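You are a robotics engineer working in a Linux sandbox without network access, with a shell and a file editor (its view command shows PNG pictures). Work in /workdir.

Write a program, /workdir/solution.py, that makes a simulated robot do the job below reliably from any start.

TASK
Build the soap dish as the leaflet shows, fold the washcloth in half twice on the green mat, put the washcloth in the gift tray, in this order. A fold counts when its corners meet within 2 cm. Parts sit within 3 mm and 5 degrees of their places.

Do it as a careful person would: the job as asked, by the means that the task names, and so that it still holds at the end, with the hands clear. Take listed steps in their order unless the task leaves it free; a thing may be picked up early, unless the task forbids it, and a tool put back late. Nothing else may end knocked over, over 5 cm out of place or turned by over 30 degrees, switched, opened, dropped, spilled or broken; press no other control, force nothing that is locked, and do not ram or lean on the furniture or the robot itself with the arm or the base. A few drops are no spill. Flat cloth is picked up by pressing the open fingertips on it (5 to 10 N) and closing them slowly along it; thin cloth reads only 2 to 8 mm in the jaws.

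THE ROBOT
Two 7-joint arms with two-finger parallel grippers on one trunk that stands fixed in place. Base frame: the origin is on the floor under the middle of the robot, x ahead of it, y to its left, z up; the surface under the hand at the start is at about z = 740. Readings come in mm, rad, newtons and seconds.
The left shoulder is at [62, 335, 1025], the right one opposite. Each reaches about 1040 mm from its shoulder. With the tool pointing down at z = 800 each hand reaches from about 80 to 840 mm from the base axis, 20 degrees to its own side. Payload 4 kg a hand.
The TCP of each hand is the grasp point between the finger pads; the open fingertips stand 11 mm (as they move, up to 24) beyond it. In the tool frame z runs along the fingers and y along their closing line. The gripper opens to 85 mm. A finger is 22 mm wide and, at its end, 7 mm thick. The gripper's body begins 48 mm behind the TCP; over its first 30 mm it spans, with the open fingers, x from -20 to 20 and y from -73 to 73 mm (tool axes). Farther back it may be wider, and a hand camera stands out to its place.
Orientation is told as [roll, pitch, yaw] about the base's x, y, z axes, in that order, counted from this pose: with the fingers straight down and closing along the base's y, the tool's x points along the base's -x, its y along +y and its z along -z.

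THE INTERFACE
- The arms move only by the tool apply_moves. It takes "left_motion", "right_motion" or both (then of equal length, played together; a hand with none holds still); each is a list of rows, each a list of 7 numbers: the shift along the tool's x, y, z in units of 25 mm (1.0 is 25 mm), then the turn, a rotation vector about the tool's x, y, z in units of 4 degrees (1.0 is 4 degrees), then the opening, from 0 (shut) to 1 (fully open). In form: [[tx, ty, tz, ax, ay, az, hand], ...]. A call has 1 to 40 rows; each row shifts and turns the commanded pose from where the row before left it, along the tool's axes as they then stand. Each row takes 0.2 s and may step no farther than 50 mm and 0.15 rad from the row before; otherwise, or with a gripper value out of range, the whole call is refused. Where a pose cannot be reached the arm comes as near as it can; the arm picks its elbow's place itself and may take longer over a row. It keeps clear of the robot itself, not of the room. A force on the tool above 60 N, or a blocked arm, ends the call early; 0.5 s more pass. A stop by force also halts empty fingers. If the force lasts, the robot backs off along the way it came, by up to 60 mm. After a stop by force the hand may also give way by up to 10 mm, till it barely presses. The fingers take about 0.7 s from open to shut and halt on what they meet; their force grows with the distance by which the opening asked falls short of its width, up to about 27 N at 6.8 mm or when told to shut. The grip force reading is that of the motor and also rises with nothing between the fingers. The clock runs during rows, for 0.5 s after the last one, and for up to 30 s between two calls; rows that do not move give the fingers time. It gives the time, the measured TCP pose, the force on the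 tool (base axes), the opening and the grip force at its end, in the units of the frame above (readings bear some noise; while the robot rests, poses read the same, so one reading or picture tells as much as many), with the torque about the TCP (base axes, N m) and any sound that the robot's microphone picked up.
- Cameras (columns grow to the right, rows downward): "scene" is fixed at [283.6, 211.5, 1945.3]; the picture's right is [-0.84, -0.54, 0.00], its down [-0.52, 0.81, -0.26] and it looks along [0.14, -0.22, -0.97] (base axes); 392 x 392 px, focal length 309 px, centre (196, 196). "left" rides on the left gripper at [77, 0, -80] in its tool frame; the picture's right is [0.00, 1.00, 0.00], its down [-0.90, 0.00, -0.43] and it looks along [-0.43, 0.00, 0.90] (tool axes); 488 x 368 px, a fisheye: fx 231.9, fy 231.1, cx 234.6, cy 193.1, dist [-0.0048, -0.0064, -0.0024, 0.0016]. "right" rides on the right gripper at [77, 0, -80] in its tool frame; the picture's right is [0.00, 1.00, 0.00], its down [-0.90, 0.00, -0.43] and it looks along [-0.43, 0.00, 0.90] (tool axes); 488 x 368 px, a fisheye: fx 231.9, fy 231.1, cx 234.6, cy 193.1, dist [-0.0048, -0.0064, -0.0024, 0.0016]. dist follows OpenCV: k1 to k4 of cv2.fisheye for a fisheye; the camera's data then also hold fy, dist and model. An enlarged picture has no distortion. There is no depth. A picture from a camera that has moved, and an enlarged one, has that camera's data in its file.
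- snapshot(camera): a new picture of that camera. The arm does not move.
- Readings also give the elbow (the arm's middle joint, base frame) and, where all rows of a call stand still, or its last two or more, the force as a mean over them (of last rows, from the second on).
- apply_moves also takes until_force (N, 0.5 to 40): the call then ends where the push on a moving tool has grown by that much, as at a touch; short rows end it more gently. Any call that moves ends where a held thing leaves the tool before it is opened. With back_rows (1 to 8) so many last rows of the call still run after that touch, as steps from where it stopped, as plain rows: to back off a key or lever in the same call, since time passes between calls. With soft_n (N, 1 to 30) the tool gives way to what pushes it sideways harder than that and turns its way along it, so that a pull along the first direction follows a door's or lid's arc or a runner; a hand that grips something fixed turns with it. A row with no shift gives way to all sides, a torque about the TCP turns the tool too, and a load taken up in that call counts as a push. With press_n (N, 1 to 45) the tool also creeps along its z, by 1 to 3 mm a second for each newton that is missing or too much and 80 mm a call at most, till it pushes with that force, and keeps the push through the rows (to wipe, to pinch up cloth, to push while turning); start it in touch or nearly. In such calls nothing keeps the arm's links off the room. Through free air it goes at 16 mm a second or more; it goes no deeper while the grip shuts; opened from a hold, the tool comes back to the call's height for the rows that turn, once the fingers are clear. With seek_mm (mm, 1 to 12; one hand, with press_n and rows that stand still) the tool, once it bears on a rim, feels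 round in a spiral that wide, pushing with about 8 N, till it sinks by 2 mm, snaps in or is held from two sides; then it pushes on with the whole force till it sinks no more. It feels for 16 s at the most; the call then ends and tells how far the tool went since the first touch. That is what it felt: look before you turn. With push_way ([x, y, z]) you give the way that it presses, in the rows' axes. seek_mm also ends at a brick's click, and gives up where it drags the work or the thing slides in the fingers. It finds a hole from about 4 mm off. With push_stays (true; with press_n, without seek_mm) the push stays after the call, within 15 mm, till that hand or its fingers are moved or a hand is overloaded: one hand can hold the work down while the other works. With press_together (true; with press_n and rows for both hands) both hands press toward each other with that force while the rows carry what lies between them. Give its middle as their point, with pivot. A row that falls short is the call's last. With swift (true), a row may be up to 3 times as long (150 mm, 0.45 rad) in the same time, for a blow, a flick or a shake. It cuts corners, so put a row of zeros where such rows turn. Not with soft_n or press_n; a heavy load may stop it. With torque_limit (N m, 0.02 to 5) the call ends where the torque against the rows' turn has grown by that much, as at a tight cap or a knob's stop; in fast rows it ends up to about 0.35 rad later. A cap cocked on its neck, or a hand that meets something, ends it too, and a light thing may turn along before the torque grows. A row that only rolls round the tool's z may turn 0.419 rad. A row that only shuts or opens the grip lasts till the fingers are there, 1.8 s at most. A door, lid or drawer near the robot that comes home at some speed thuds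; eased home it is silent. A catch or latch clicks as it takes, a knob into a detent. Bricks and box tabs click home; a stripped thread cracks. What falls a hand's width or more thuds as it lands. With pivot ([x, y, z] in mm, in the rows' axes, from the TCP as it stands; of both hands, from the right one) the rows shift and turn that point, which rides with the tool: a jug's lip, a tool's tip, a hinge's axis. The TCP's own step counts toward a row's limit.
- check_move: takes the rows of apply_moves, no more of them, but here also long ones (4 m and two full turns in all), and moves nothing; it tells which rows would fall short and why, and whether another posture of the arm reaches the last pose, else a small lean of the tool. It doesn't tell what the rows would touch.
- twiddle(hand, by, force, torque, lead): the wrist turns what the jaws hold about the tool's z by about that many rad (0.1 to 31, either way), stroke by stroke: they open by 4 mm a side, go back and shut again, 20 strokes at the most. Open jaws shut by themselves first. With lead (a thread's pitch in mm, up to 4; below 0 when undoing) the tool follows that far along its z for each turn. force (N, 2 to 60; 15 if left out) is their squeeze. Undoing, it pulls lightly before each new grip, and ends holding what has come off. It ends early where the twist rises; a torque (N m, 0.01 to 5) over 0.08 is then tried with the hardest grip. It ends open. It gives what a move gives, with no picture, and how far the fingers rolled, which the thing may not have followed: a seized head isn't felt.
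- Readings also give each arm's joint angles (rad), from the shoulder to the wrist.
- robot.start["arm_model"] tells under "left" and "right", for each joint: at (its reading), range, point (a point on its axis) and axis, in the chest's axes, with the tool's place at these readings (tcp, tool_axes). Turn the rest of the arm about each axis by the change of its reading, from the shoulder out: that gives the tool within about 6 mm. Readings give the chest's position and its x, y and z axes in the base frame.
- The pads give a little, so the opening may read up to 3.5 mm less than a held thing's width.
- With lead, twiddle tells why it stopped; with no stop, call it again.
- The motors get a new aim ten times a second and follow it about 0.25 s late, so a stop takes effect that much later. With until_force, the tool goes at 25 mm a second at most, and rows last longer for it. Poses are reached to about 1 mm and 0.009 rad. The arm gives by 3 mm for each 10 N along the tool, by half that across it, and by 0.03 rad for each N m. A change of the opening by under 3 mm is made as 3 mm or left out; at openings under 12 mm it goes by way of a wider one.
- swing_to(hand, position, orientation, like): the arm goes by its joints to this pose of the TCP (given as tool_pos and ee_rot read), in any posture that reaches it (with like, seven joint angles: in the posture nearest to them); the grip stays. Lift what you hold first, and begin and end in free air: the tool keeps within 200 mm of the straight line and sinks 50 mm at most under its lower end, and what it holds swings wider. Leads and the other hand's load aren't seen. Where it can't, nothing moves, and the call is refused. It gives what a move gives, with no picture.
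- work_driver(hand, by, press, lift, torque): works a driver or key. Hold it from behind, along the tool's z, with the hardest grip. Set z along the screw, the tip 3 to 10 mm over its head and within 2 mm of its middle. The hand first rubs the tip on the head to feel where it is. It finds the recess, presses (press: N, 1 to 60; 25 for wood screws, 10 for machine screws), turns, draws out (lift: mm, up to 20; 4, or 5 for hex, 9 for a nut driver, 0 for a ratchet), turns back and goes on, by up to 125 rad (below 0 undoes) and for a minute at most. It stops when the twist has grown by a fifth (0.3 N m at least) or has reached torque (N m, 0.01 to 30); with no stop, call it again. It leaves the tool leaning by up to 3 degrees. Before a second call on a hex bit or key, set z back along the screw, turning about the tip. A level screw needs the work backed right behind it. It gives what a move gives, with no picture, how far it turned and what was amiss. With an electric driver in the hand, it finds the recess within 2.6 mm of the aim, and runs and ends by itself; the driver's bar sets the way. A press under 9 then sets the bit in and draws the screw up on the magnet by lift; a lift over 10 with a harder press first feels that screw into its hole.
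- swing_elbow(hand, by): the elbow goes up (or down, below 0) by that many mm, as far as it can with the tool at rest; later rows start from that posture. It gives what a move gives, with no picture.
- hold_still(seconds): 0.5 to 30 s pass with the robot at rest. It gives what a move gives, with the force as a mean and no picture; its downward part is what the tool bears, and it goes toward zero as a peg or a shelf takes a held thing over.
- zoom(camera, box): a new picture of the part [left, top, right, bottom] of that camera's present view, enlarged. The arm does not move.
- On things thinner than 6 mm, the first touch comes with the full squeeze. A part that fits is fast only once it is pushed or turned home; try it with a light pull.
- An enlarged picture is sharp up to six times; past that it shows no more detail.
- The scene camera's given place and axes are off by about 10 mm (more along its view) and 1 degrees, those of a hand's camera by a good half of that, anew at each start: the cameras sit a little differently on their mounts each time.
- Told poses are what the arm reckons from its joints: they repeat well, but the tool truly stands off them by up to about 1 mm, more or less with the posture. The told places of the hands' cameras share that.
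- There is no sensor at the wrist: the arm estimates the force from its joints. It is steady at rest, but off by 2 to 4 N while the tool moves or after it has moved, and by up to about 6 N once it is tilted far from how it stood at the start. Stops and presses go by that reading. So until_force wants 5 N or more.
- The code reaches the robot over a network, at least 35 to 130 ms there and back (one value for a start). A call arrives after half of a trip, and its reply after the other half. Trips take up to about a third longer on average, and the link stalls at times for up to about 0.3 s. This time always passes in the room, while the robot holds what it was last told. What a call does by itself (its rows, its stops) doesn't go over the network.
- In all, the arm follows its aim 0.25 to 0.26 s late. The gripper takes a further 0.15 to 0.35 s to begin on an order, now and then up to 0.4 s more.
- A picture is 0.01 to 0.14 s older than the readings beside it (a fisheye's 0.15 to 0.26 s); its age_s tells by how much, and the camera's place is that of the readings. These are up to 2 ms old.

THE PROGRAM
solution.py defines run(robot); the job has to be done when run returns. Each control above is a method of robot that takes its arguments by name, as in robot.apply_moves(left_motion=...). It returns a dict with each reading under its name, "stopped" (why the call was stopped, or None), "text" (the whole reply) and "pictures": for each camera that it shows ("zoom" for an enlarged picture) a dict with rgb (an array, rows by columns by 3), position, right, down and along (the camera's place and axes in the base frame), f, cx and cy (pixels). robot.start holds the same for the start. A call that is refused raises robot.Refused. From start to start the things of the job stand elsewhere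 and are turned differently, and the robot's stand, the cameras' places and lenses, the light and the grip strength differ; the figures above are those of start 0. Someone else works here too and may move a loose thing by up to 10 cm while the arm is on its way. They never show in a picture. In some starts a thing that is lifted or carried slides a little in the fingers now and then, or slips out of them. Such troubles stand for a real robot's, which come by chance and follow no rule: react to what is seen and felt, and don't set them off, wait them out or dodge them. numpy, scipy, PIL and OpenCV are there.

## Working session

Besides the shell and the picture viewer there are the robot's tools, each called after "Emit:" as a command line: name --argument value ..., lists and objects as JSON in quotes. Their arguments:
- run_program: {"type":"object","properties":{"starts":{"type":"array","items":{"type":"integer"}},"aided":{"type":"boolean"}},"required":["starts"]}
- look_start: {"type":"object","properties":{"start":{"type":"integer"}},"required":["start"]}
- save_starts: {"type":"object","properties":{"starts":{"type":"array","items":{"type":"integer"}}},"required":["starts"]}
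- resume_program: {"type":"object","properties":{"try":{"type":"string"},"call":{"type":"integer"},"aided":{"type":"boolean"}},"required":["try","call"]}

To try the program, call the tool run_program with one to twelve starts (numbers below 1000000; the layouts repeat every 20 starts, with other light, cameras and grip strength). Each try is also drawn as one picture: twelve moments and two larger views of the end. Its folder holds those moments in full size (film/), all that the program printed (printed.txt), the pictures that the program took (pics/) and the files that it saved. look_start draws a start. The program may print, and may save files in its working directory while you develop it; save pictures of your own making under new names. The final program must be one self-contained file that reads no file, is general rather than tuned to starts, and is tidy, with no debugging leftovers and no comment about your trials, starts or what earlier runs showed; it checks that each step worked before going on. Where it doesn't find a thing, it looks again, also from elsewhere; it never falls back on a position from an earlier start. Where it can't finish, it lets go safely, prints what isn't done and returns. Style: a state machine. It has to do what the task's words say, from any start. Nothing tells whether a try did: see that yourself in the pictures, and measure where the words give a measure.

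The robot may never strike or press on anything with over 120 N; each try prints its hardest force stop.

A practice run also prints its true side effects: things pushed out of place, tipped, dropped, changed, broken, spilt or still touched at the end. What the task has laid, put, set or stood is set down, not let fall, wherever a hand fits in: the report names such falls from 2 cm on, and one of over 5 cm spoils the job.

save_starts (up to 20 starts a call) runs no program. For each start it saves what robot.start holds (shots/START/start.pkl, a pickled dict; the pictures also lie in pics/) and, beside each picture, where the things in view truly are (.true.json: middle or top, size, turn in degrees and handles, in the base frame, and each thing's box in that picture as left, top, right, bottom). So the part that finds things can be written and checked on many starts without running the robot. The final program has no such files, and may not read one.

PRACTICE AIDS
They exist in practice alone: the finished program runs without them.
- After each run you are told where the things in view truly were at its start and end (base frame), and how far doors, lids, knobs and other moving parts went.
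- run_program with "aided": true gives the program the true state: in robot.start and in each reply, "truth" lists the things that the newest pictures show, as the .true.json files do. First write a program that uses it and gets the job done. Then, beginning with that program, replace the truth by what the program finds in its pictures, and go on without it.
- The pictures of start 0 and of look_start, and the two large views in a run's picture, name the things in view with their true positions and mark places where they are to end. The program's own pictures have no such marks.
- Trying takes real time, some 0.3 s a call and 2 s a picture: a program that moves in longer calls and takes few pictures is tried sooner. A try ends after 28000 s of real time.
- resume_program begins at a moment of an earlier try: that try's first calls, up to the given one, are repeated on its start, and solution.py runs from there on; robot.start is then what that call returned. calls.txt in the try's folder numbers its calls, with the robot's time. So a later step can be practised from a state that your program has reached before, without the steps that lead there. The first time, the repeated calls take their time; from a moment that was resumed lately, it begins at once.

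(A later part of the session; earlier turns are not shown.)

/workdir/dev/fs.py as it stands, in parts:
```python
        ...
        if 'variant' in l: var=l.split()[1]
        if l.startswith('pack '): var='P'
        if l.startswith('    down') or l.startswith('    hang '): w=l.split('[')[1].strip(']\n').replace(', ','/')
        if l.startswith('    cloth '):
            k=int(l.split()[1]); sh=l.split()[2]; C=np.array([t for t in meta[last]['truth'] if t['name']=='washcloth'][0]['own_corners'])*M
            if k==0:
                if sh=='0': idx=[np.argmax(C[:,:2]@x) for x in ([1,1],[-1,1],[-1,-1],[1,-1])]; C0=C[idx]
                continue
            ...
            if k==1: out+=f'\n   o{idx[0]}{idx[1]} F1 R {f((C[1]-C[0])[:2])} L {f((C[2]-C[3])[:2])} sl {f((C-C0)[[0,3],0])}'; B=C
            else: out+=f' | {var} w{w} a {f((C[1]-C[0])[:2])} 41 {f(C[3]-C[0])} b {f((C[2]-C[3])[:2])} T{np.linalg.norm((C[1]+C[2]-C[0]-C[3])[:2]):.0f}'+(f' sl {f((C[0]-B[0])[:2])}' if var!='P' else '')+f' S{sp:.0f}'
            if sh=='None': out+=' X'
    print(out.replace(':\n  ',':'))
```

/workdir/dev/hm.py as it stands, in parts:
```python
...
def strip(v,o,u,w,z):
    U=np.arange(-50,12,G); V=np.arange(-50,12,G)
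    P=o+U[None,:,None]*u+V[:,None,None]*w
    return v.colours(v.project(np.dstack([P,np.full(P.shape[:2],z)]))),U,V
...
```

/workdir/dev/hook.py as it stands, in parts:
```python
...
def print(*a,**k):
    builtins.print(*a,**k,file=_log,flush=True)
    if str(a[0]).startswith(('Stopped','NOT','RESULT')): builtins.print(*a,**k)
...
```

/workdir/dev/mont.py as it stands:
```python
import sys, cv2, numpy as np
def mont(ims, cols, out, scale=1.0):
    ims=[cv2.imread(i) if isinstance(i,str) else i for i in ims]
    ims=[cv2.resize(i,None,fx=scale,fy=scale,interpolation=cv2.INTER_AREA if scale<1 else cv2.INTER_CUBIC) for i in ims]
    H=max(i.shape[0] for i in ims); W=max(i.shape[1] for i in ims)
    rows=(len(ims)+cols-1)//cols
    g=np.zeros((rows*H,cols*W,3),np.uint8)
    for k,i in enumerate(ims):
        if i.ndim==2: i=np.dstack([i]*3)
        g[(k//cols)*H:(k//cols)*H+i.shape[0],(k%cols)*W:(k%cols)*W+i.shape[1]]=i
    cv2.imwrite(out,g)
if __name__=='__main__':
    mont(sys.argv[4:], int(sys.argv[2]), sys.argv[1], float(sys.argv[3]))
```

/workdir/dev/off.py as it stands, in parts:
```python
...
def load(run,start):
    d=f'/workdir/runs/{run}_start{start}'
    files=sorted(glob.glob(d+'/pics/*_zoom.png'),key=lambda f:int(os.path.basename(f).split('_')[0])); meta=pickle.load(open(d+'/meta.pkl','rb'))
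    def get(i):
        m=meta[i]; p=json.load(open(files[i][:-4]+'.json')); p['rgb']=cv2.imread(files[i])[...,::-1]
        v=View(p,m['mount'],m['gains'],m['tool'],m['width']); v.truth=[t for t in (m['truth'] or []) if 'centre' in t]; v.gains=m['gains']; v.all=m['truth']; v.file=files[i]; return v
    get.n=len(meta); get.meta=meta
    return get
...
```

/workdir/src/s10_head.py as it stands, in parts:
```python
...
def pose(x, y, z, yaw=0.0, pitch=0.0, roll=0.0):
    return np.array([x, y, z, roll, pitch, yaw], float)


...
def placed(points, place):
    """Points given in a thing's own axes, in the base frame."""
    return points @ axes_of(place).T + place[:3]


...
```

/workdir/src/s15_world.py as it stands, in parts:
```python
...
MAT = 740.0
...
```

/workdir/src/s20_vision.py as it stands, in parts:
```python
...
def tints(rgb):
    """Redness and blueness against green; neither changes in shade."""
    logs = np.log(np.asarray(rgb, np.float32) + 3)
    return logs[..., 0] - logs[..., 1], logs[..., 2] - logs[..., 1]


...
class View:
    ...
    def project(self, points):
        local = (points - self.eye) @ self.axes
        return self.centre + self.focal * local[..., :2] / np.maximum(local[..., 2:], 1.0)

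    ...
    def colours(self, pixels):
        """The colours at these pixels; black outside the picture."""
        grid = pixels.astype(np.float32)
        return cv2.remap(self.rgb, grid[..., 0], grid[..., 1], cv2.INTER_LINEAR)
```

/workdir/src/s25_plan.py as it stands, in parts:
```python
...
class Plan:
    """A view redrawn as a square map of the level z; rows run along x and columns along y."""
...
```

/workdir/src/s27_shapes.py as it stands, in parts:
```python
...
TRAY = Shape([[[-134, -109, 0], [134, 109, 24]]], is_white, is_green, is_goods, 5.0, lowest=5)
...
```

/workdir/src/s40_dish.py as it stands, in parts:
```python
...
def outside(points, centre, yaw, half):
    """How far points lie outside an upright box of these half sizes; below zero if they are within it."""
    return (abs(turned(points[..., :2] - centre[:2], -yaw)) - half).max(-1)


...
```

Emit:
run_program --starts '[81,104,87,110,112,113,114,115,116,117,118,119]' --aided true

```text
start 81: the program ran to its end; ended at 389 s after 240 calls; force stops 0; side effects: none; picture: runs/051_start81/film.png
truly, at the start (base frame, mm): soap dish frame middle [333.0, -227.0, 748.0], turned -94.0 degrees; wooden slat middle [530.0, -197.0, 754.0], turned 168.0 degrees; wooden slat middle [522.0, -235.0, 754.0], turned 168.0 degrees; wooden slat middle [515.0, -272.0, 754.0], turned 168.0 degrees; wooden slat middle [507.0, -309.0, 754.0], turned 168.0 degrees; wooden slat middle [500.0, -346.0, 754.0], turned 168.0 degrees; wooden slat middle [492.0, -384.0, 754.0], turned 168.0 degrees; violet soap bar middle [602.0, -309.0, 757.0], turned -102.0 degrees; washcloth middle [467.0, 223.0, 758.0], its own corners [[523.0, 183.0, 743.0], [420.0, 212.0, 743.0], [359.0, 307.0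, 748.0], [596.0, 271.0, 744.0]], 44% lying open; green mat top [634.0, -80.0, 740.0], turned 90.0 degrees; gift tray top [556.0, -300.0, 745.0], turned -102.0 degrees; gift tray middle [556.0, -300.0, 752.0], turned -102.0 degrees; wing nut middle [561.0, -650.0, 758.0], turned -180.0 degrees; wing nut middle [561.0, -700.0, 758.0], turned -180.0 degrees; short wall middle [709.0, -650.0, 773.0], turned -180.0 degrees
truly, at the end (base frame, mm): soap dish frame middle [334.0, -230.0, 748.0], turned -94.0 degrees; wooden slat middle [329.0, -295.0, 759.0], turned 176.0 degrees; wooden slat middle [335.0, -217.0, 759.0], turned 176.0 degrees; wooden slat middle [337.0, -191.0, 759.0], turned 176.0 degrees; wooden slat middle [339.0, -165.0, 759.0], turned 176.0 degrees; wooden slat middle [333.0, -243.0, 759.0], turned 176.0 degrees; wooden slat middle [331.0, -268.0, 759.0], turned 176.0 degrees; violet soap bar middle [334.0, -228.0, 780.0], turned -94.0 degrees; washcloth middle [577.0, -271.0, 757.0], its own corners [[509.0, -314.0, 748.0], [505.0, -315.0, 773.0], [507.0, -323.0, 753.0], [512.0, -325.0, 748.0]], 27% lying open; green mat top [634.0, -80.0, 740.0], turned 90.0 degrees; gift tray top [556.0, -300.0, 745.0], turned -102.0 degrees; gift tray middle [556.0, -300.0, 752.0], turned -102.0 degrees; wing nut middle [561.0, -650.0, 758.0], turned -180.0 degrees
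RESULT ['dish', 'folds', 'tray'] {'find_clot': 7, 'open_out': 2, 'fold': 2, 'check_cor': 3, 'check_tra': 3, 'pack': 2} 389

start 104: the program ran to its end; ended at 541 s after 294 calls; force stops 0; side effects: none; picture: runs/051_start104/film.png
truly, at the start (base frame, mm): soap dish frame middle [507.0, -84.0, 748.0], turned -89.0 degrees; wooden slat middle [628.0, -110.0, 754.0], turned 180.0 degrees; wooden slat middle [628.0, -148.0, 754.0], turned 180.0 degrees; wooden slat middle [628.0, -186.0, 754.0], turned 180.0 degrees; wooden slat middle [628.0, -224.0, 754.0], turned 180.0 degrees; wooden slat middle [628.0, -262.0, 754.0], turned 180.0 degrees; wooden slat middle [628.0, -300.0, 754.0], turned 180.0 degrees; violet soap bar middle [721.0, -205.0, 757.0], turned -90.0 degrees; washcloth middle [626.0, 342.0, 759.0], its own corners [[645.0, 273.0, 743.0], [563.0, 369.0, 744.0], [590.0, 465.0, 743.0], [735.0, 295.0, 744.0]], 37% lying open; green mat top [784.0, 20.0, 740.0], turned 90.0 degrees; gift tray top [674.0, -205.0, 745.0], turned -90.0 degrees; gift tray middle [674.0, -205.0, 752.0], turned -90.0 degrees
truly, at the end (base frame, mm): soap dish frame middle [507.0, -88.0, 748.0], turned -89.0 degrees; wooden slat middle [507.0, -22.0, 759.0], turned -179.0 degrees; wooden slat middle [506.0, -49.0, 759.0], turned -179.0 degrees; wooden slat middle [507.0, -100.0, 759.0], turned -179.0 degrees; wooden slat middle [507.0, -75.0, 759.0], turned -179.0 degrees; wooden slat middle [507.0, -126.0, 759.0], turned -179.0 degrees; wooden slat middle [508.0, -152.0, 759.0], turned -179.0 degrees; violet soap bar middle [507.0, -86.0, 780.0], turned -89.0 degrees; washcloth middle [625.0, 197.0, 747.0], its own corners [[544.0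, 329.0, 743.0], [556.0, 64.0, 748.0], [587.0, 60.0, 743.0], [587.0, 325.0, 743.0]], 57% lying open; green mat top [784.0, 20.0, 740.0], turned 90.0 degrees; gift tray top [674.0, -205.0, 745.0], turned -90.0 degrees
RESULT ['dish'] {'find_clot': 10, 'open_out': 5, 'fold': 2} 541

start 87: the program ran to its end; ended at 531 s after 292 calls; force stops 0; side effects: none; picture: runs/051_start87/film.png
truly, at the start (base frame, mm): soap dish frame middle [381.0, -215.0, 748.0], turned 58.0 degrees; wooden slat middle [647.0, -299.0, 754.0], turned -4.0 degrees; wooden slat middle [650.0, -261.0, 754.0], turned -4.0 degrees; wooden slat middle [653.0, -223.0, 754.0], turned -4.0 degrees; wooden slat middle [656.0, -186.0, 754.0], turned -4.0 degrees; wooden slat middle [659.0, -148.0, 754.0], turned -4.0 degrees; wooden slat middle [661.0, -110.0, 754.0], turned -4.0 degrees; violet soap bar middle [562.0, -198.0, 757.0], turned 86.0 degrees; washcloth middle [552.0, 328.0, 760.0], its own corners [[601.0, 277.0, 743.0], [507.0, 330.0, 743.0], [472.0, 438.0, 748.0], [681.0, 342.0, 745.0]], 41% lying open; green mat top [684.0, 20.0, 740.0], turned 90.0 degrees; gift tray top [609.0, -201.0, 745.0], turned 86.0 degrees; gift tray middle [609.0, -201.0, 752.0], turned 86.0 degrees; wing nut middle [611.0, -550.0, 758.0], turned 180.0 degrees
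truly, at the end (base frame, mm): soap dish frame middle [380.0, -217.0, 748.0], turned 58.0 degrees; wooden slat middle [345.0, -272.0, 759.0], turned -32.0 degrees; wooden slat middle [373.0, -228.0, 759.0], turned -32.0 degrees; wooden slat middle [414.0, -162.0, 759.0], turned -31.0 degrees; wooden slat middle [400.0, -183.0, 759.0], turned -32.0 degrees; wooden slat middle [386.0, -206.0, 759.0], turned -32.0 degrees; wooden slat middle [359.0, -250.0, 759.0], turned -32.0 degrees; violet soap bar middle [380.0, -216.0, 780.0], turned 58.0 degrees; washcloth middle [519.0, 99.0, 758.0], its own corners [[419.0, -3.0, 745.0], [475.0, 167.0, 743.0], [538.0, 111.0, 743.0], [504.0, 64.0, 747.0]], 34% lying open; green mat top [684.0, 20.0, 740.0], turned 90.0 degrees; gift tray top [609.0, -201.0, 745.0], turned 86.0 degrees; wing nut middle [611.0, -550.0, 758.0], turned 180.0 degrees; wing nut middle [611.0, -600.0, 758.0], turned 180.0 degrees; gift tray middle [609.0, -201.0, 752.0], turned 86.0 degrees; wing nut middle [611.0, -650.0, 758.0], turned 180.0 degrees
RESULT ['dish'] {'find_clot': 11, 'open_out': 3, 'fold': 4, 'check_cor': 2, 'shake_out': 2} 531

start 110: the program ran to its end; ended at 540 s after 287 calls; force stops 0; side effects: none; picture: runs/051_start110/film.png
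truly, at the start (base frame, mm): soap dish frame middle [537.0, -375.0, 748.0], turned -96.0 degrees; wooden slat middle [673.0, -272.0, 754.0], turned -175.0 degrees; wooden slat middle [676.0, -309.0, 754.0], turned -175.0 degrees; wooden slat middle [680.0, -347.0, 754.0], turned -175.0 degrees; wooden slat middle [683.0, -385.0, 754.0], turned -175.0 degrees; wooden slat middle [686.0, -423.0, 754.0], turned -175.0 degrees; wooden slat middle [689.0, -461.0, 754.0], turned -175.0 degrees; violet soap bar middle [774.0, -358.0, 757.0], turned -85.0 degrees; washcloth middle [702.0, 209.0, 760.0], its own corners [[723.0, 136.0, 743.0], [650.0, 234.0, 743.0], [668.0, 335.0, 743.0], [809.0, 149.0, 744.0]], 40% lying open; green mat top [834.0, -130.0, 740.0], turned 90.0 degrees; gift tray top [727.0, -362.0, 745.0], turned -85.0 degrees; gift tray middle [727.0, -362.0, 752.0], turned -85.0 degrees
truly, at the end (base frame, mm): soap dish frame middle [538.0, -373.0, 748.0], turned -95.0 degrees; wooden slat middle [544.0, -309.0, 759.0], turned 174.0 degrees; wooden slat middle [537.0, -386.0, 759.0], turned 175.0 degrees; wooden slat middle [531.0, -438.0, 759.0], turned 174.0 degrees; wooden slat middle [534.0, -412.0, 759.0], turned 175.0 degrees; wooden slat middle [539.0, -361.0, 759.0], turned 175.0 degrees; wooden slat middle [542.0, -334.0, 759.0], turned 175.0 degrees; violet soap bar middle [539.0, -374.0, 780.0], turned -95.0 degrees; washcloth middle [589.0, 13.0, 750.0], its own corners [[514.0, 134.0, 743.0], [535.0, -16.0, 743.0], [521.0, -134.0, 743.0], [526.0, 118.0, 761.0]], 47% lying open; green mat top [834.0, -130.0, 740.0], turned 90.0 degrees; gift tray top [727.0, -362.0, 745.0], turned -85.0 degrees
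RESULT ['dish'] {'find_clot': 12, 'open_out': 5, 'fold': 3, 'check_cor': 2, 'shake_out': 3} 540

start 112: the program ran to its end; ended at 371 s after 224 calls; force stops 0; side effects: none; picture: runs/051_start112/film.png
truly, at the start (base frame, mm): soap dish frame middle [420.0, -295.0, 748.0], turned -84.0 degrees; wooden slat middle [740.0, -215.0, 754.0], turned 95.0 degrees; wooden slat middle [702.0, -218.0, 754.0], turned 95.0 degrees; wooden slat middle [664.0, -221.0, 754.0], turned 95.0 degrees; wooden slat middle [626.0, -225.0, 754.0], turned 95.0 degrees; wooden slat middle [588.0, -228.0, 754.0], turned 95.0 degrees; wooden slat middle [551.0, -231.0, 754.0], turned 95.0 degrees; violet soap bar middle [653.0, -316.0, 757.0], turned -175.0 degrees; washcloth middle [608.0, 115.0, 761.0], its own corners [[644.0, 52.0, 743.0], [566.0, 126.0, 743.0], [558.0, 240.0, 747.0], [733.0, 107.0, 745.0]], 40% lying open; green mat top [734.0, -180.0, 740.0], turned 90.0 degrees; gift tray top [649.0, -269.0, 745.0], turned -175.0 degrees; gift tray middle [649.0, -269.0, 752.0], turned -175.0 degrees
truly, at the end (base frame, mm): soap dish frame middle [421.0, -292.0, 748.0], turned -84.0 degrees; wooden slat middle [416.0, -253.0, 759.0], turned 6.0 degrees; wooden slat middle [420.0, -279.0, 759.0], turned 6.0 degrees; wooden slat middle [424.0, -331.0, 759.0], turned 6.0 degrees; wooden slat middle [427.0, -357.0, 759.0], turned 6.0 degrees; wooden slat middle [422.0, -303.0, 760.0], turned 6.0 degrees; wooden slat middle [414.0, -227.0, 759.0], turned 6.0 degrees; violet soap bar middle [420.0, -291.0, 782.0], turned -84.0 degrees; washcloth middle [678.0, -250.0, 757.0], its own corners [[626.0, -309.0, 748.0], [622.0, -311.0, 773.0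], [624.0, -319.0, 755.0], [629.0, -320.0, 751.0]], 27% lying open; green mat top [734.0, -180.0, 740.0], turned 90.0 degrees; gift tray top [649.0, -269.0, 745.0], turned -175.0 degrees; gift tray middle [649.0, -269.0, 752.0], turned -175.0 degrees
RESULT ['dish', 'folds', 'tray'] {'find_clot': 6, 'open_out': 2, 'fold': 2, 'check_cor': 2, 'check_tra': 2} 371

start 113: the program ran to its end; ended at 526 s after 311 calls; force stops 0; side effects: none; picture: runs/051_start113/film.png
truly, at the start (base frame, mm): soap dish frame middle [374.0, -292.0, 748.0], turned -117.0 degrees; wooden slat middle [528.0, -210.0, 754.0], turned 180.0 degrees; wooden slat middle [528.0, -248.0, 754.0], turned 180.0 degrees; wooden slat middle [528.0, -286.0, 754.0], turned 180.0 degrees; wooden slat middle [528.0, -324.0, 754.0], turned 180.0 degrees; wooden slat middle [528.0, -362.0, 754.0], turned 180.0 degrees; wooden slat middle [528.0, -400.0, 754.0], turned 180.0 degrees; violet soap bar middle [621.0, -305.0, 757.0], turned -90.0 degrees; washcloth middle [547.0, 229.0, 761.0], its own corners [[602.0, 184.0, 743.0], [501.0, 228.0, 743.0], [453.0, 320.0, 750.0], [668.0, 263.0, 745.0]], 39% lying open; green mat top [684.0, -80.0, 740.0], turned 90.0 degrees; gift tray top [574.0, -305.0, 745.0], turned -90.0 degrees; gift tray middle [574.0, -305.0, 752.0], turned -90.0 degrees; wing nut middle [611.0, -650.0, 758.0], turned 180.0 degrees
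truly, at the end (base frame, mm): soap dish frame middle [373.0, -294.0, 748.0], turned -117.0 degrees; wooden slat middle [390.0, -259.0, 759.0], turned 153.0 degrees; wooden slat middle [402.0, -235.0, 759.0], turned 154.0 degrees; wooden slat middle [344.0, -352.0, 759.0], turned 153.0 degrees; wooden slat middle [355.0, -329.0, 759.0], turned 153.0 degrees; wooden slat middle [366.0, -305.0, 759.0], turned 153.0 degrees; wooden slat middle [378.0, -282.0, 759.0], turned 153.0 degrees; violet soap bar middle [373.0, -293.0, 780.0], turned -117.0 degrees; washcloth middle [589.0, -272.0, 757.0], its own corners [[532.0, -323.0, 748.0], [529.0, -326.0, 774.0], [528.0, -335.0, 753.0], [534.0, -338.0, 750.0]], 28% lying open; gift tray top [574.0, -305.0, 745.0], turned -90.0 degrees; gift tray middle [574.0, -305.0, 752.0], turned -90.0 degrees; wing nut middle [611.0, -650.0, 758.0], turned 180.0 degrees
RESULT ['dish'] {'put_aside': 2, 'find_clot': 15, 'open_out': 2, 'fold': 2, 'shake_out': 9} 526

start 114: the program ran to its end; ended at 530 s after 277 calls; force stops 0; side effects: none; picture: runs/051_start114/film.png
truly, at the start (base frame, mm): soap dish frame middle [377.0, -307.0, 748.0], turned 67.0 degrees; wooden slat middle [667.0, -502.0, 754.0], turned 11.0 degrees; wooden slat middle [660.0, -465.0, 754.0], turned 11.0 degrees; wooden slat middle [653.0, -427.0, 754.0], turned 11.0 degrees; wooden slat middle [646.0, -390.0, 754.0], turned 11.0 degrees; wooden slat middle [639.0, -352.0, 754.0], turned 11.0 degrees; wooden slat middle [632.0, -315.0, 754.0], turned 11.0 degrees; violet soap bar middle [558.0, -426.0, 757.0], turned 101.0 degrees; washcloth middle [492.0, 148.0, 760.0], its own corners [[525.0, 86.0, 743.0], [447.0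, 159.0, 743.0], [440.0, 275.0, 748.0], [615.0, 151.0, 745.0]], 41% lying open; green mat top [684.0, -180.0, 740.0], turned 90.0 degrees; gift tray top [604.0, -417.0, 745.0], turned 101.0 degrees; gift tray middle [604.0, -417.0, 752.0], turned 101.0 degrees; wing nut middle [611.0, -750.0, 758.0], turned -180.0 degrees
truly, at the end (base frame, mm): soap dish frame middle [378.0, -305.0, 748.0], turned 67.0 degrees; wooden slat middle [404.0, -245.0, 759.0], turned -23.0 degrees; wooden slat middle [373.0, -317.0, 759.0], turned -23.0 degrees; wooden slat middle [363.0, -340.0, 759.0], turned -23.0 degrees; wooden slat middle [352.0, -365.0, 759.0], turned -23.0 degrees; wooden slat middle [384.0, -293.0, 759.0], turned -23.0 degrees; wooden slat middle [394.0, -269.0, 759.0], turned -23.0 degrees; violet soap bar middle [379.0, -304.0, 780.0], turned -113.0 degrees; washcloth middle [495.0, 6.0, 743.0], its own corners [[365.0, 142.0, 749.0], [632.0, 133.0, 743.0], [627.0, -130.0, 743.0], [363.0, -122.0, 743.0]], 100% lying open; green mat top [684.0, -180.0, 740.0], turned 90.0 degrees; gift tray top [604.0, -417.0, 745.0], turned 101.0 degrees; gift tray middle [604.0, -417.0, 752.0], turned 101.0 degrees
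RESULT ['dish'] {'find_clot': 12, 'open_out': 8, 'fold': 2, 'shake_out': 5} 530

start 115: the program ran to its end; ended at 404 s after 250 calls; force stops 0; side effects: none; picture: runs/051_start115/film.png
truly, at the start (base frame, mm): soap dish frame middle [370.0, -263.0, 748.0], turned -112.0 degrees; wooden slat middle [526.0, -215.0, 754.0], turned 178.0 degrees; wooden slat middle [525.0, -253.0, 754.0], turned 178.0 degrees; wooden slat middle [524.0, -291.0, 754.0], turned 178.0 degrees; wooden slat middle [522.0, -329.0, 754.0], turned 178.0 degrees; wooden slat middle [521.0, -367.0, 754.0], turned 178.0 degrees; wooden slat middle [520.0, -405.0, 754.0], turned 178.0 degrees; violet soap bar middle [616.0, -313.0, 757.0], turned -92.0 degrees; washcloth middle [486.0, 221.0, 760.0], its own corners [[506.0, 152.0, 743.0], [423.0, 248.0, 744.0], [451.0, 346.0, 743.0], [595.0, 173.0, 744.0]], 38% lying open; green mat top [684.0, -80.0, 740.0], turned 90.0 degrees; gift tray top [569.0, -312.0, 745.0], turned -92.0 degrees; gift tray middle [569.0, -312.0, 752.0], turned -92.0 degrees; wing nut middle [611.0, -650.0, 758.0], turned -180.0 degrees; wing nut middle [611.0, -700.0, 758.0], turned -180.0 degrees; short wall middle [759.0, -650.0, 773.0], turned -180.0 degrees; wing nut middle [611.0, -750.0, 758.0], turned -180.0 degrees
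truly, at the end (base frame, mm): soap dish frame middle [370.0, -262.0, 748.0], turned -112.0 degrees; wooden slat middle [394.0, -201.0, 759.0], turned 158.0 degrees; wooden slat middle [365.0, -274.0, 759.0], turned 158.0 degrees; wooden slat middle [346.0, -323.0, 759.0], turned 158.0 degrees; wooden slat middle [375.0, -250.0, 759.0], turned 158.0 degrees; wooden slat middle [385.0, -226.0, 759.0], turned 158.0 degrees; wooden slat middle [355.0, -298.0, 759.0], turned 158.0 degrees; violet soap bar middle [370.0, -262.0, 780.0], turned -112.0 degrees; washcloth middle [586.0, -281.0, 757.0], its own corners [[524.0, -329.0, 748.0], [519.0, -332.0, 773.0], [518.0, -341.0, 755.0], [525.0, -344.0, 752.0]], 28% lying open; green mat top [684.0, -80.0, 740.0], turned 90.0 degrees; gift tray top [569.0, -312.0, 745.0], turned -92.0 degrees; gift tray middle [569.0, -312.0, 752.0], turned -92.0 degrees; wing nut middle [611.0, -650.0, 758.0], turned -180.0 degrees
RESULT ['dish', 'folds', 'tray'] {'set_soap': 2, 'find_clot': 7, 'open_out': 2, 'fold': 2, 'check_cor': 3, 'check_tra': 3, 'pack': 2} 404

start 116: the program ran to its end; ended at 581 s after 304 calls; force stops 0; side effects: none; picture: runs/051_start116/film.png
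truly, at the start (base frame, mm): soap dish frame middle [487.0, -182.0, 748.0], turned -77.0 degrees; wooden slat middle [629.0, -168.0, 754.0], turned -178.0 degrees; wooden slat middle [630.0, -206.0, 754.0], turned -178.0 degrees; wooden slat middle [632.0, -244.0, 754.0], turned -178.0 degrees; wooden slat middle [633.0, -282.0, 754.0], turned -178.0 degrees; wooden slat middle [634.0, -320.0, 754.0], turned -178.0 degrees; wooden slat middle [636.0, -358.0, 754.0], turned -178.0 degrees; violet soap bar middle [725.0, -259.0, 757.0], turned -88.0 degrees; washcloth middle [637.0, 291.0, 759.0], its own corners [[693.0, 246.0, 743.0], [592.0, 282.0, 743.0], [544.0, 391.0, 748.0], [760.0, 331.0, 745.0]], 43% lying open; green mat top [784.0, -30.0, 740.0], turned 90.0 degrees; gift tray top [678.0, -261.0, 745.0], turned -88.0 degrees; gift tray middle [678.0, -261.0, 752.0], turned -88.0 degrees
truly, at the end (base frame, mm): soap dish frame middle [486.0, -180.0, 748.0], turned -77.0 degrees; wooden slat middle [477.0, -141.0, 759.0], turned -167.0 degrees; wooden slat middle [489.0, -192.0, 759.0], turned -167.0 degrees; wooden slat middle [500.0, -243.0, 759.0], turned -167.0 degrees; wooden slat middle [471.0, -116.0, 759.0], turned -167.0 degrees; wooden slat middle [483.0, -167.0, 759.0], turned -167.0 degrees; wooden slat middle [495.0, -218.0, 759.0], turned -167.0 degrees; violet soap bar middle [487.0, -179.0, 780.0], turned -77.0 degrees; washcloth middle [600.0, 111.0, 743.0], its own corners [[467.0, -20.0, 743.0], [467.0, 239.0, 743.0], [733.0, 245.0, 743.0], [725.0, -23.0, 748.0]], 100% lying open; green mat top [784.0, -30.0, 740.0], turned 90.0 degrees; gift tray top [678.0, -261.0, 745.0], turned -88.0 degrees
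RESULT ['dish'] {'find_clot': 14, 'open_out': 9, 'fold': 3, 'shake_out': 2} 581

start 117: the program ran to its end; ended at 578 s after 315 calls; force stops 0; side effects: none; picture: runs/051_start117/film.png
truly, at the start (base frame, mm): soap dish frame middle [482.0, -249.0, 748.0], turned -85.0 degrees; wooden slat middle [645.0, -165.0, 754.0], turned 178.0 degrees; wooden slat middle [644.0, -203.0, 754.0], turned 178.0 degrees; wooden slat middle [642.0, -241.0, 754.0], turned 178.0 degrees; wooden slat middle [640.0, -279.0, 754.0], turned 178.0 degrees; wooden slat middle [639.0, -317.0, 754.0], turned 178.0 degrees; wooden slat middle [637.0, -355.0, 754.0], turned 178.0 degrees; violet soap bar middle [734.0, -263.0, 757.0], turned -92.0 degrees; washcloth middle [647.0, 306.0, 759.0], its own corners [[665.0, 233.0, 743.0], [591.0, 329.0, 743.0], [610.0, 424.0, 744.0], [752.0, 248.0, 744.0]], 37% lying open; green mat top [784.0, -30.0, 740.0], turned 90.0 degrees; gift tray top [687.0, -262.0, 745.0], turned -92.0 degrees; gift tray middle [687.0, -262.0, 752.0], turned -92.0 degrees
truly, at the end (base frame, mm): soap dish frame middle [483.0, -251.0, 748.0], turned -85.0 degrees; wooden slat middle [479.0, -213.0, 759.0], turned -175.0 degrees; wooden slat middle [482.0, -239.0, 759.0], turned -175.0 degrees; wooden slat middle [484.0, -264.0, 759.0], turned -175.0 degrees; wooden slat middle [476.0, -187.0, 759.0], turned -175.0 degrees; wooden slat middle [489.0, -316.0, 759.0], turned -175.0 degrees; wooden slat middle [486.0, -290.0, 759.0], turned -175.0 degrees; violet soap bar middle [483.0, -251.0, 780.0], turned -85.0 degrees; washcloth middle [708.0, -232.0, 757.0], its own corners [[644.0, -280.0, 748.0], [644.0, -291.0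, 750.0], [642.0, -289.0, 756.0], [643.0, -283.0, 776.0]], 27% lying open; green mat top [784.0, -30.0, 740.0], turned 90.0 degrees; gift tray top [687.0, -262.0, 745.0], turned -92.0 degrees
RESULT ['dish', 'folds', 'tray'] {'find_clot': 13, 'open_out': 5, 'fold': 4, 'check_cor': 4, 'check_tra': 3, 'pack': 2} 578

start 118: the program ran to its end; ended at 557 s after 393 calls; force stops 0; side effects: none; picture: runs/051_start118/film.png
truly, at the start (base frame, mm): soap dish frame middle [417.0, -390.0, 748.0], turned -91.0 degrees; wooden slat middle [538.0, -267.0, 754.0], turned -179.0 degrees; wooden slat middle [538.0, -305.0, 754.0], turned -179.0 degrees; wooden slat middle [539.0, -343.0, 754.0], turned -179.0 degrees; wooden slat middle [539.0, -381.0, 754.0], turned -179.0 degrees; wooden slat middle [540.0, -419.0, 754.0], turned -179.0 degrees; wooden slat middle [540.0, -457.0, 754.0], turned -179.0 degrees; violet soap bar middle [632.0, -361.0, 757.0], turned -89.0 degrees; washcloth middle [536.0, 154.0, 760.0], its own corners [[582.0, 102.0, 743.0], [490.0, 160.0, 743.0], [465.0, 269.0, 751.0], [663.0, 158.0, 744.0]], 41% lying open; green mat top [684.0, -130.0, 740.0], turned 90.0 degrees; gift tray top [585.0, -361.0, 745.0], turned -89.0 degrees; gift tray middle [585.0, -361.0, 752.0], turned -89.0 degrees; wing nut middle [611.0, -700.0, 758.0], turned -180.0 degrees; leaflet middle [833.0, -90.0, 873.0], turned -87.0 degrees; wing nut middle [611.0, -750.0, 758.0], turned -180.0 degrees; short wall middle [759.0, -700.0, 773.0], turned -180.0 degrees
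truly, at the end (base frame, mm): soap dish frame middle [417.0, -387.0, 748.0], turned -92.0 degrees; wooden slat middle [419.0, -322.0, 759.0], turned 178.0 degrees; wooden slat middle [419.0, -348.0, 759.0], turned 178.0 degrees; wooden slat middle [416.0, -426.0, 759.0], turned 178.0 degrees; wooden slat middle [418.0, -374.0, 759.0], turned 178.0 degrees; wooden slat middle [417.0, -400.0, 759.0], turned 178.0 degrees; wooden slat middle [415.0, -452.0, 759.0], turned 178.0 degrees; violet soap bar middle [417.0, -388.0, 780.0], turned -92.0 degrees; washcloth middle [502.0, 6.0, 743.0], its own corners [[368.0, -127.0, 743.0], [378.0, 139.0, 743.0], [635.0, 136.0, 743.0], [635.0, -120.0, 743.0]], 98% lying open; green mat top [684.0, -130.0, 740.0], turned 90.0 degrees; gift tray top [585.0, -361.0, 745.0], turned -89.0 degrees; gift tray middle [585.0, -361.0, 752.0], turned -89.0 degrees
RESULT ['dish'] {'grab_lump': 14, 'find_clot': 3, 'open_out': 2} 558

start 119: the program ran to its end; ended at 365 s after 226 calls; force stops 0; side effects: none; picture: runs/051_start119/film.png
truly, at the start (base frame, mm): soap dish frame middle [478.0, -205.0, 748.0], turned 85.0 degrees; wooden slat middle [644.0, -160.0, 754.0], turned 179.0 degrees; wooden slat middle [643.0, -198.0, 754.0], turned 179.0 degrees; wooden slat middle [643.0, -236.0, 754.0], turned 179.0 degrees; wooden slat middle [642.0, -274.0, 754.0], turned 179.0 degrees; wooden slat middle [641.0, -312.0, 754.0], turned 179.0 degrees; wooden slat middle [641.0, -350.0, 754.0], turned 179.0 degrees; violet soap bar middle [735.0, -256.0, 757.0], turned -91.0 degrees; washcloth middle [668.0, 274.0, 760.0], its own corners [[707.0, 214.0, 743.0], [625.0, 284.0, 743.0], [612.0, 399.0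, 751.0], [791.0, 275.0, 745.0]], 40% lying open; green mat top [784.0, -30.0, 740.0], turned 90.0 degrees; gift tray top [688.0, -256.0, 745.0], turned -91.0 degrees; gift tray middle [688.0, -256.0, 752.0], turned -91.0 degrees
truly, at the end (base frame, mm): soap dish frame middle [477.0, -205.0, 748.0], turned 85.0 degrees; wooden slat middle [476.0, -218.0, 759.0], turned 175.0 degrees; wooden slat middle [474.0, -244.0, 759.0], turned 175.0 degrees; wooden slat middle [479.0, -192.0, 759.0], turned 175.0 degrees; wooden slat middle [484.0, -140.0, 759.0], turned 175.0 degrees; wooden slat middle [472.0, -269.0, 759.0], turned 175.0 degrees; wooden slat middle [481.0, -166.0, 759.0], turned 175.0 degrees; violet soap bar middle [478.0, -204.0, 780.0], turned -95.0 degrees; washcloth middle [708.0, -223.0, 757.0], its own corners [[645.0, -269.0, 748.0], [639.0, -276.0, 773.0], [638.0, -282.0, 756.0], [647.0, -286.0, 753.0]], 27% lying open; green mat top [784.0, -30.0, 740.0], turned 90.0 degrees; gift tray top [688.0, -256.0, 745.0], turned -91.0 degrees
RESULT ['dish', 'folds', 'tray'] {'find_clot': 6, 'open_out': 2, 'fold': 2, 'check_cor': 2, 'check_tra': 2} 365
```

```bash
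cd /workdir; python3 - <<'E'
p='dev/fs.py'; s=open(p).read()
s=s.replace("        if l.startswith('pack '): var='P'\n","        if l.startswith('pack '): var='P'\n        if l.startswith('fold '): var=''\n        if l.startswith('    gap'): out+=' g'+l.split()[1]+'/'+l.split()[3]\n        if l.startswith('shake_out'): out+=' SH'\n        if l.startswith('open_out'): out+=' o'\n")
s=s.replace("out+=f' | {var} w{w} a","out+=(f' | ' if var=='' else '\\n        P ')+f'w{w} a").replace("out+=' X'","out+=' X'+l[l.rindex('['):].strip().replace('. ',' ').replace('.]',']')")
open(p,'w').write(s)
E
python3 dev/fs.py 051; grep -h 'before\|pressed\|patted' runs/051_start{81,112,115}/log.txt | cut -c1-130
```

```text
81: o o
   o03 F1 R -1,13 L 6,12 sl 16,-5 | w6.5/7.2 a -4,11 41 -1,-3,26 b -1,10 T22 sl 2,45 S14 g16.6/9.7
        P w6.5/7.2 a -1,12 41 -1,-3,27 b 1,11 T23 S15 g15.0/10.9
        P w10.1 a -2,9 41 4,0,28 b -1,9 T18 S11 g16.4/16.4
87: o o
   o03 F1 R -1,15 L 7,11 sl 18,-9 | w7.7/11.2 a -6,14 41 -1,-6,24 b 1,13 T27 sl 0,43 S21 g18.9/18.9 SH o
   o12 F1 R -4,13 L 8,20 sl 14,-9 | w12.8/6.7 a -8,12 41 4,-4,26 b -1,6 T20 sl -5,49 S20 g11.7/7.2
        P w9.1 a -1,16 41 17,5,20 b -5,2 T19 S21 X[137 135 122 121] 32.7 SH
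104: o o
   o03 F1 R -6,13 L 9,14 sl 20,-13 | w7.7/6.7 a -11,12 41 -3,-5,23 b 1,9 T23 sl -15,52 S19 g15.2/12.4
        P w9.6 a -6,17 41 5,5,27 b 1,6 T24 S18 X[ 72  58  52 130] 25.0 SH o o o
110: o o
   o03 F1 R -7,10 L 2,14 sl 20,-5 | w12.4/6.8 a -8,10 41 -2,-2,25 b -1,7 T19 sl -1,43 S13 g11.5/9.2
        P w9.5 a -8,16 41 4,8,25 b -3,5 T24 S18 g18.4/11.2 SH SH o SH o
   o12 F1 R -6,3 L -19,22 sl 1,0 X[136 265 129 268] 3.1 o
112: o o
   o03 F1 R -1,7 L 4,10 sl 14,-4 | w8.4/6.4 a -2,8 41 1,-5,27 b -2,11 T19 sl -5,44 S13 g14.4/14.4
        P w9.9 a -4,11 41 4,3,27 b -3,7 T19 S12 g9.7/9.7
113: o o
   o03 F1 R 0,12 L 8,11 sl 15,-8 | w8.3/6.7 a -3,12 41 -2,-5,27 b 4,13 T25 sl -3,44 S17 g16.6/16.6
        P w10.9 a -2,15 41 3,3,26 b 1,9 T24 S15 X[118 121 116 116] 27.6 SH SH SH SH SH SH SH SH SH
114: o o
   o03 F1 R -1,10 L 7,10 sl 21,-11 | w7.2/8.8 a -3,11 41 0,-9,27 b 0,17 T28 sl -2,45 S20 g18.1/18.1 SH o SH o SH o SH o SH o o
115: o o
   o03 F1 R 0,13 L 8,14 sl 15,-9 | w6.8/6.5 a -3,11 41 -2,-6,24 b 2,12 T23 sl -1,44 S17 g17.1/17.1
        P w6.8/6.5 a -1,12 41 -3,-6,25 b 4,11 T23 S18 g17.1/17.1
        P w8.6 a -1,15 41 6,2,27 b 1,10 T25 S15 g16.9/11.9
116: o o
   o03 F1 R -3,11 L 10,15 sl 17,-11 | w6.1/4.0 a -6,12 41 -76,-141,25 b 75,145 T171 sl -1,43 S168 g32.6/9.8 SH o SH o o o o o
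   o30 F1 R -10,15 L 4,16 sl 13,-8 X[133 284 130 268] 9.9 o
117: o o
   o03 F1 R 1,9 L 3,7 sl 16,-5 | w12.7/9.9 a -3,8 41 5,-9,25 b -5,16 T25 sl -1,45 S19 g16.4/16.4
        P w9.3 a 2,15 41 11,-4,25 b -3,18 T33 S21 g20.4/20.4 SH o o o
   o01 F1 R -2,10 L 7,14 sl 18,-11 | w8.1/7.8 a 0,11 41 -5,-3,30 b 6,10 T22 sl 3,2 S15 g14.1/14.1
        P w10.8 a 0,10 41 2,3,30 b 1,6 T16 S10 g15.4/15.4
118: o o
119: o o
   o03 F1 R -1,14 L 6,15 sl 16,-8 | w7.2/6.8 a -5,12 41 -2,-2,26 b 3,8 T20 sl -1,47 S14 g14.4/12.9
        P w9.2 a -1,17 41 6,6,25 b 0,6 T23 S17 g16.1/12.4
    before [[510, -313, 8], [506, -313, 36], [507, -322, 14], [512, -322, 9]] [85.1, 84.4] spread 11
    pressed [[510, -313, 6], [506, -315, 13], [508, -323, 11], [512, -324, 8]] [85.1, 22.4] spread 11
    patted [[509, -314, 8], [505, -315, 33], [507, -323, 13], [512, -325, 8]] [85.1, 22.4] spread 12
    before [[626, -308, 8], [622, -311, 35], [625, -318, 14], [630, -319, 10]] [85.3, 84.7] spread 12
    pressed [[626, -308, 7], [622, -312, 17], [625, -318, 14], [629, -319, 10]] [85.3, 22.0] spread 11
    patted [[626, -309, 8], [622, -311, 33], [624, -319, 15], [629, -320, 11]] [85.3, 22.0] spread 11
    before [[525, -330, 8], [519, -332, 35], [518, -342, 16], [526, -345, 13]] [85.3, 83.9] spread 15
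    pressed [[525, -329, 6], [519, -332, 13], [518, -341, 11], [525, -344, 8]] [85.3, 22.0] spread 15
    patted [[524, -329, 8], [519, -332, 33], [518, -341, 15], [525, -344, 12]] [85.3, 21.6] spread 15
```

```bash
cd /workdir; cat > /tmp/a.py <<'E'
import sys; sys.path.insert(0,'/workdir/dev')
from off import *
ims=[]
for st in (87,104,113,81,110,112,115,119):
    g=load('051',st); pk=False
    for l in open(f'/workdir/runs/051_start{st}/log.txt'):
        if '[view' in l: last=int(l.split()[1][:-1])
        if l.startswith('    hang '): pk=True
        if pk and l.startswith('    cloth '): break
    v=g(last); t=[t for t in v.all if t['name']=='washcloth'][0]; c=np.array(t['centre'] if 'centre' in t else t['top'])
    p=Plan(v,c,140,760); raw=(p.rgb/v.gains); ims.append(raw[::-1,::-1,::-1].clip(0,255).astype(np.uint8))
    tr=[t for t in v.all if t['name']=='gift tray'][0]; fl=placed(np.array([[0.,0,0]]),pose(*c[:2],745))[0]+[-30,-95,0]
    print(st,last,v.gains,'cloth',np.median(raw[110:170,110:170].reshape(-1,3),0),'floor',(v.colours(v.project(fl[None,None]))/v.gains)[0,0])
cv2.imwrite('/workdir/v/a.png',np.vstack([np.hstack(ims[i:i+4]) for i in (0,4)]))
E
python3 /tmp/a.py
```

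```text
87 82 [0.98 1.   1.05] cloth [254.05 207.54 205.92] floor [253.06 254.04 248.47]
104 72 [0.97 1.   1.08] cloth [254.19 237.14 233.82] floor [254.34 254.24 250.29]
113 75 [0.98 1.   1.03] cloth [215.8  199.8  195.36] floor [215.4  212.4  203.15]
81 68 [1.02 1.   1.04] cloth [246.88 202.01 205.17] floor [247.07 243.26 236.95]
110 62 [1.1  1.   0.93] cloth [217.79 171.07 194.91] floor [212.23 219.43 229.59]
112 62 [1.06 1.   0.97] cloth [235.02 181.2  194.26] floor [208.07 210.52 213.48]
115 70 [1.05 1.   1.02] cloth [254.22 226.47 229.77] floor [254.46 253.55 254.65]
119 62 [1.03 1.   1.  ] cloth [228.96 172.27 181.38] floor [226.16 220.37 214.67]
```

View /workdir/v/a.png

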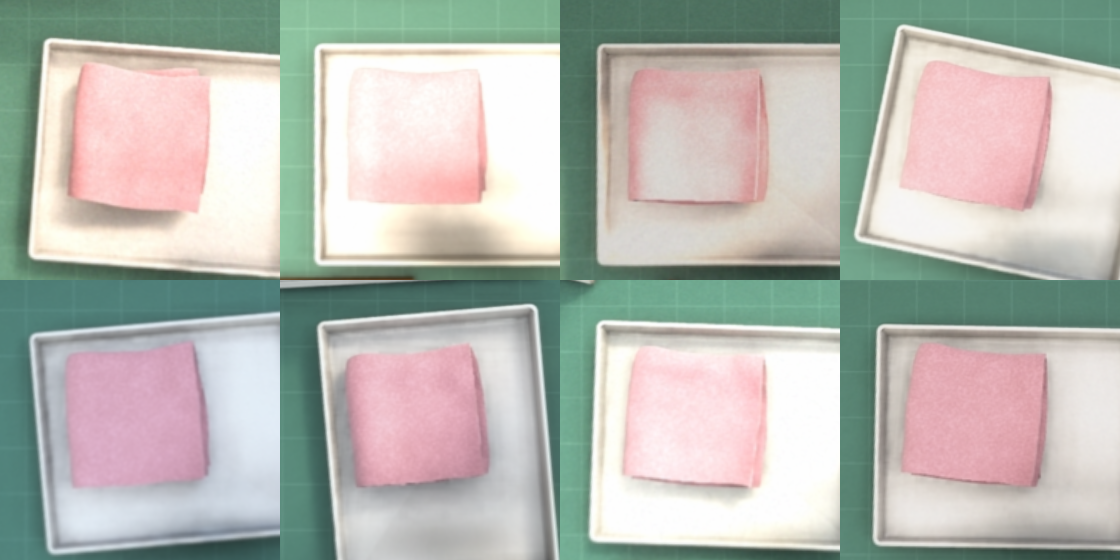

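```bash
cd /workdir; cat > dev/tr.py <<'E'
from off import *
def tray_views(runs):
  for run in runs:
    for d in sorted(glob.glob(f'/workdir/runs/{run}_start*')):
        st=int(d.split('start')[-1]); g=load(run,st); pk=False
        for l in open(d+'/log.txt'):
            if '[view' in l: last=int(l.split()[1][:-1])
            if l.startswith('    hang '): pk=True
            if pk and l.startswith('    cloth '):
                pk=False; v=g(last); t=[t for t in v.all if t['name']=='washcloth'][0]; c=np.array(t['centre'])
                tr=[t for t in v.truth if t['name']=='gift tray'][0]
                yield st,v,c,pose(*tr['centre'][:2],MAT,math.radians(tr['yaw'])),np.array(t['own_corners'])
E
cat > /tmp/a.py <<'E'
import sys; sys.path.insert(0,'/workdir/dev')
from tr import *
ims=[]
for st,v,c,tray,C in tray_views(['051']):
    p=Plan(v,c,120,760); r,b=tints(cv2.GaussianBlur(p.rgb,(0,0),1)); m=r+b
    inside=outside(p.xy,tray,tray[5],TRAY.half)<-8
    m=m-np.percentile(m[inside],30); im=(60+m*1200).clip(0,255).astype(np.uint8); im=cv2.applyColorMap(im,cv2.COLORMAP_TURBO); im[~inside]//=2
    ims.append(im[::-1,::-1].copy()); cv2.putText(ims[-1],str(st),(2,14),0,0.5,(255,255,255))
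cv2.imwrite('/workdir/v/a.png',np.vstack([np.hstack(ims[i:i+5]) for i in (0,5)]))
E
python3 /tmp/a.py
```

```text
(no output)
```

View /workdir/v/a.png

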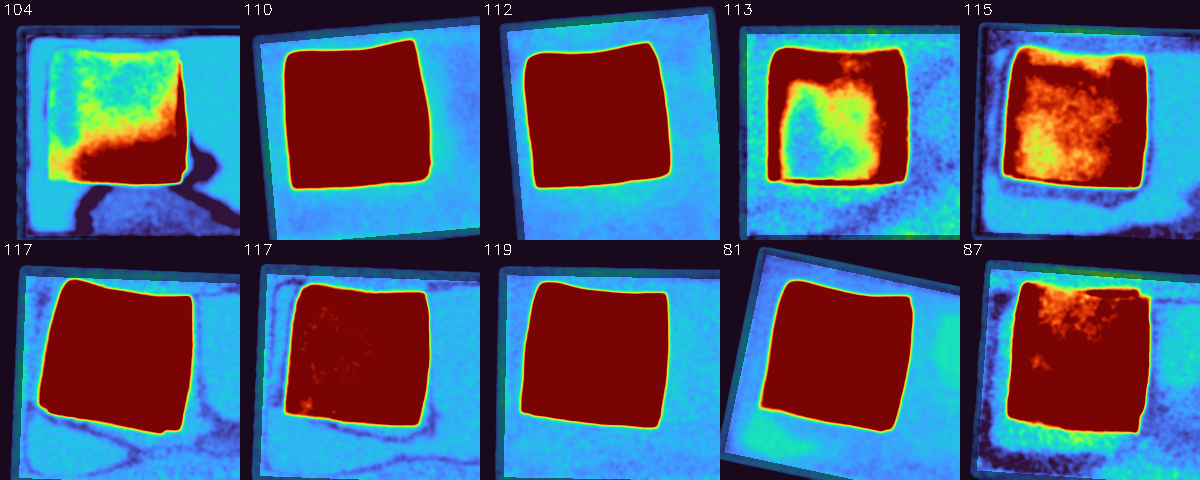

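```bash
cd /workdir; for s in 113 114 116 104 110 87; do echo == $s; sed -n '/^shake_out/,$p' runs/051_start$s/log.txt | grep -v 'view\|TRUE\|^find\|corner\|NOT\|RESULT' | sed 's/np.float64(\([-0-9.]*\))/\1/g; s/touch.*//; s/pinch \[.*//; s/^shake_out.*/SH/; s/^open_out.*/O/; s/cloth \(.\) .*area \([0-9.]*\).*/|\2/; s/agrees [0-9]* /a/; s/!! stopped.*/LEFT/; s/!! strained.*/STR/; s/!! .*/!!/; s/lifted /L/; s/hanging /H/; s/laid.*//; s/edge \([0-9.]*\) \(.\) \([-0-9.]*\).*/e\1,\2,\3/' | tr -s ' \n' ' ' | tr -d '[]' | cut -c1-640; echo; done; python3 dev/mont.py v/a.png 9 0.36 $(for s in 114 116 104 110; do for i in 4 5 6 7 8 9 10 11 12; do f=runs/051_start$s/c$i.png; [ -f $f ] && echo $f || echo dev/blank.png; done; done)
```

```text
== 113
SH a0.29 |0.072 SH a0.32 |0.140 SH a0.38 |0.071 SH a0.31 |0.140 SH a0.49 |0.073 SH a0.38 |0.143 SH a0.43 |0.067 SH a0.13 |0.135 SH a0.23 leave 522.5 

== 114
SH a1.0 L4.8 |0.417 O SH a1.0 L6.0 |0.595 O SH a1.0 LEFT L0.0 |0.601 O SH a0.84 L0.0 |0.618 O SH a1.0 L3.2 |0.489 O e0.46,3,0.23 a1.0 a1.0 L2.8, 4.0 H2.4, 4.0 |0.914 O e0.58,0,-0.12 a1.0 a1.0 L5.2, 4.0 H5.2, 4.0 leave 523.1 

== 116
SH a1.0 L3.5 |0.447 O SH a0.97 L3.5 |0.471 O e0.13,3,0.02 a1.0 a1.0 L6.1, 0.8 |0.444 O e0.17,3,-0.04 a1.0 a1.0 L6.7, 4.8 H6.4, 4.5 |0.543 O e0.53,0,0.97 |0.575 O e0.47,0,0.31 a0.97 a1.0 L4.5, 4.0 H4.5, 4.0 |0.891 O e0.65,3,-0.09 a1.0 a1.0 L4.0, 4.0 H3.5, 4.0 |1.020 fold 512.8 lies 14. -3. 0.02 a1.0 a1.0 L5.1, 4.5 pinched 5.1, 4.5 down 5.1, 4.5 open 72.0, 72.3 |0.516 O e0.71,3,0.05 a1.0 a1.0 L4.5, 4.0 H3.5, 4.0 leave 573.5 

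== 104
SH a0.66 L4.8 |0.418 O e0.48,0,-0.05 a1.0 a1.0 LEFT L5.8, 3.5 H5.8, 3.5 |0.559 O e1.00,0,0.02 a1.0 a1.0 LEFT L6.7, 4.5 H6.4, 4.5 |0.576 O e0.93,0,-0.07 a1.0 a1.0 L7.7, 4.5 H6.1, 4.5 leave 533.0 

== 110
SH a0.78 L5.9 |0.301 SH a1.0 L6.8 |0.430 O SH a0.85 L5.9 |0.522 O e0.33,3,-0.06 a1.0 a1.0 L4.3, 4.3 H4.3, 4.0 |1.006 fold 472.6 lies -9. 6. -0.02 a1.0 a1.0 L3.2, 4.9 pinched 3.2, 4.9 down 3.2, 4.9 open 72.7, 72.7 |0.507 O e0.63,3,-0.01 a1.0 a1.0 L5.9, 4.3 H5.2, 4.3 leave 532.6 

== 87
SH a0.98 L6.1 |0.579 O e0.59,3,-0.43 a1.0 a1.0 L3.5, 3.5 H3.2, 3.2 |1.007 fold 394.8 lies 12. -3. -0.05 a1.0 a1.0 L6.4, 8.8 pinched 6.4, 8.8 down 6.4, 8.8 open 72.3, 72.0 |0.509 fold 421.1 lies 10. -1. 0.06 a1.0 a1.0 L12.8, 7.7 pinched 12.8, 7.7 down 12.8, 6.7 open 72.0, 72.0 |0.260 gap 11.7 top 7.2 check_tray 455.1 in tray 171.0 pack 457.5 turn -0.32 a1.0 L9.6 pinched 9.6 hang 9.1 tray now array( 1., -1.) down 9.1 open 84.5 |0.240 SH a0.9 L5.1 LEFT leave 527.0 
```

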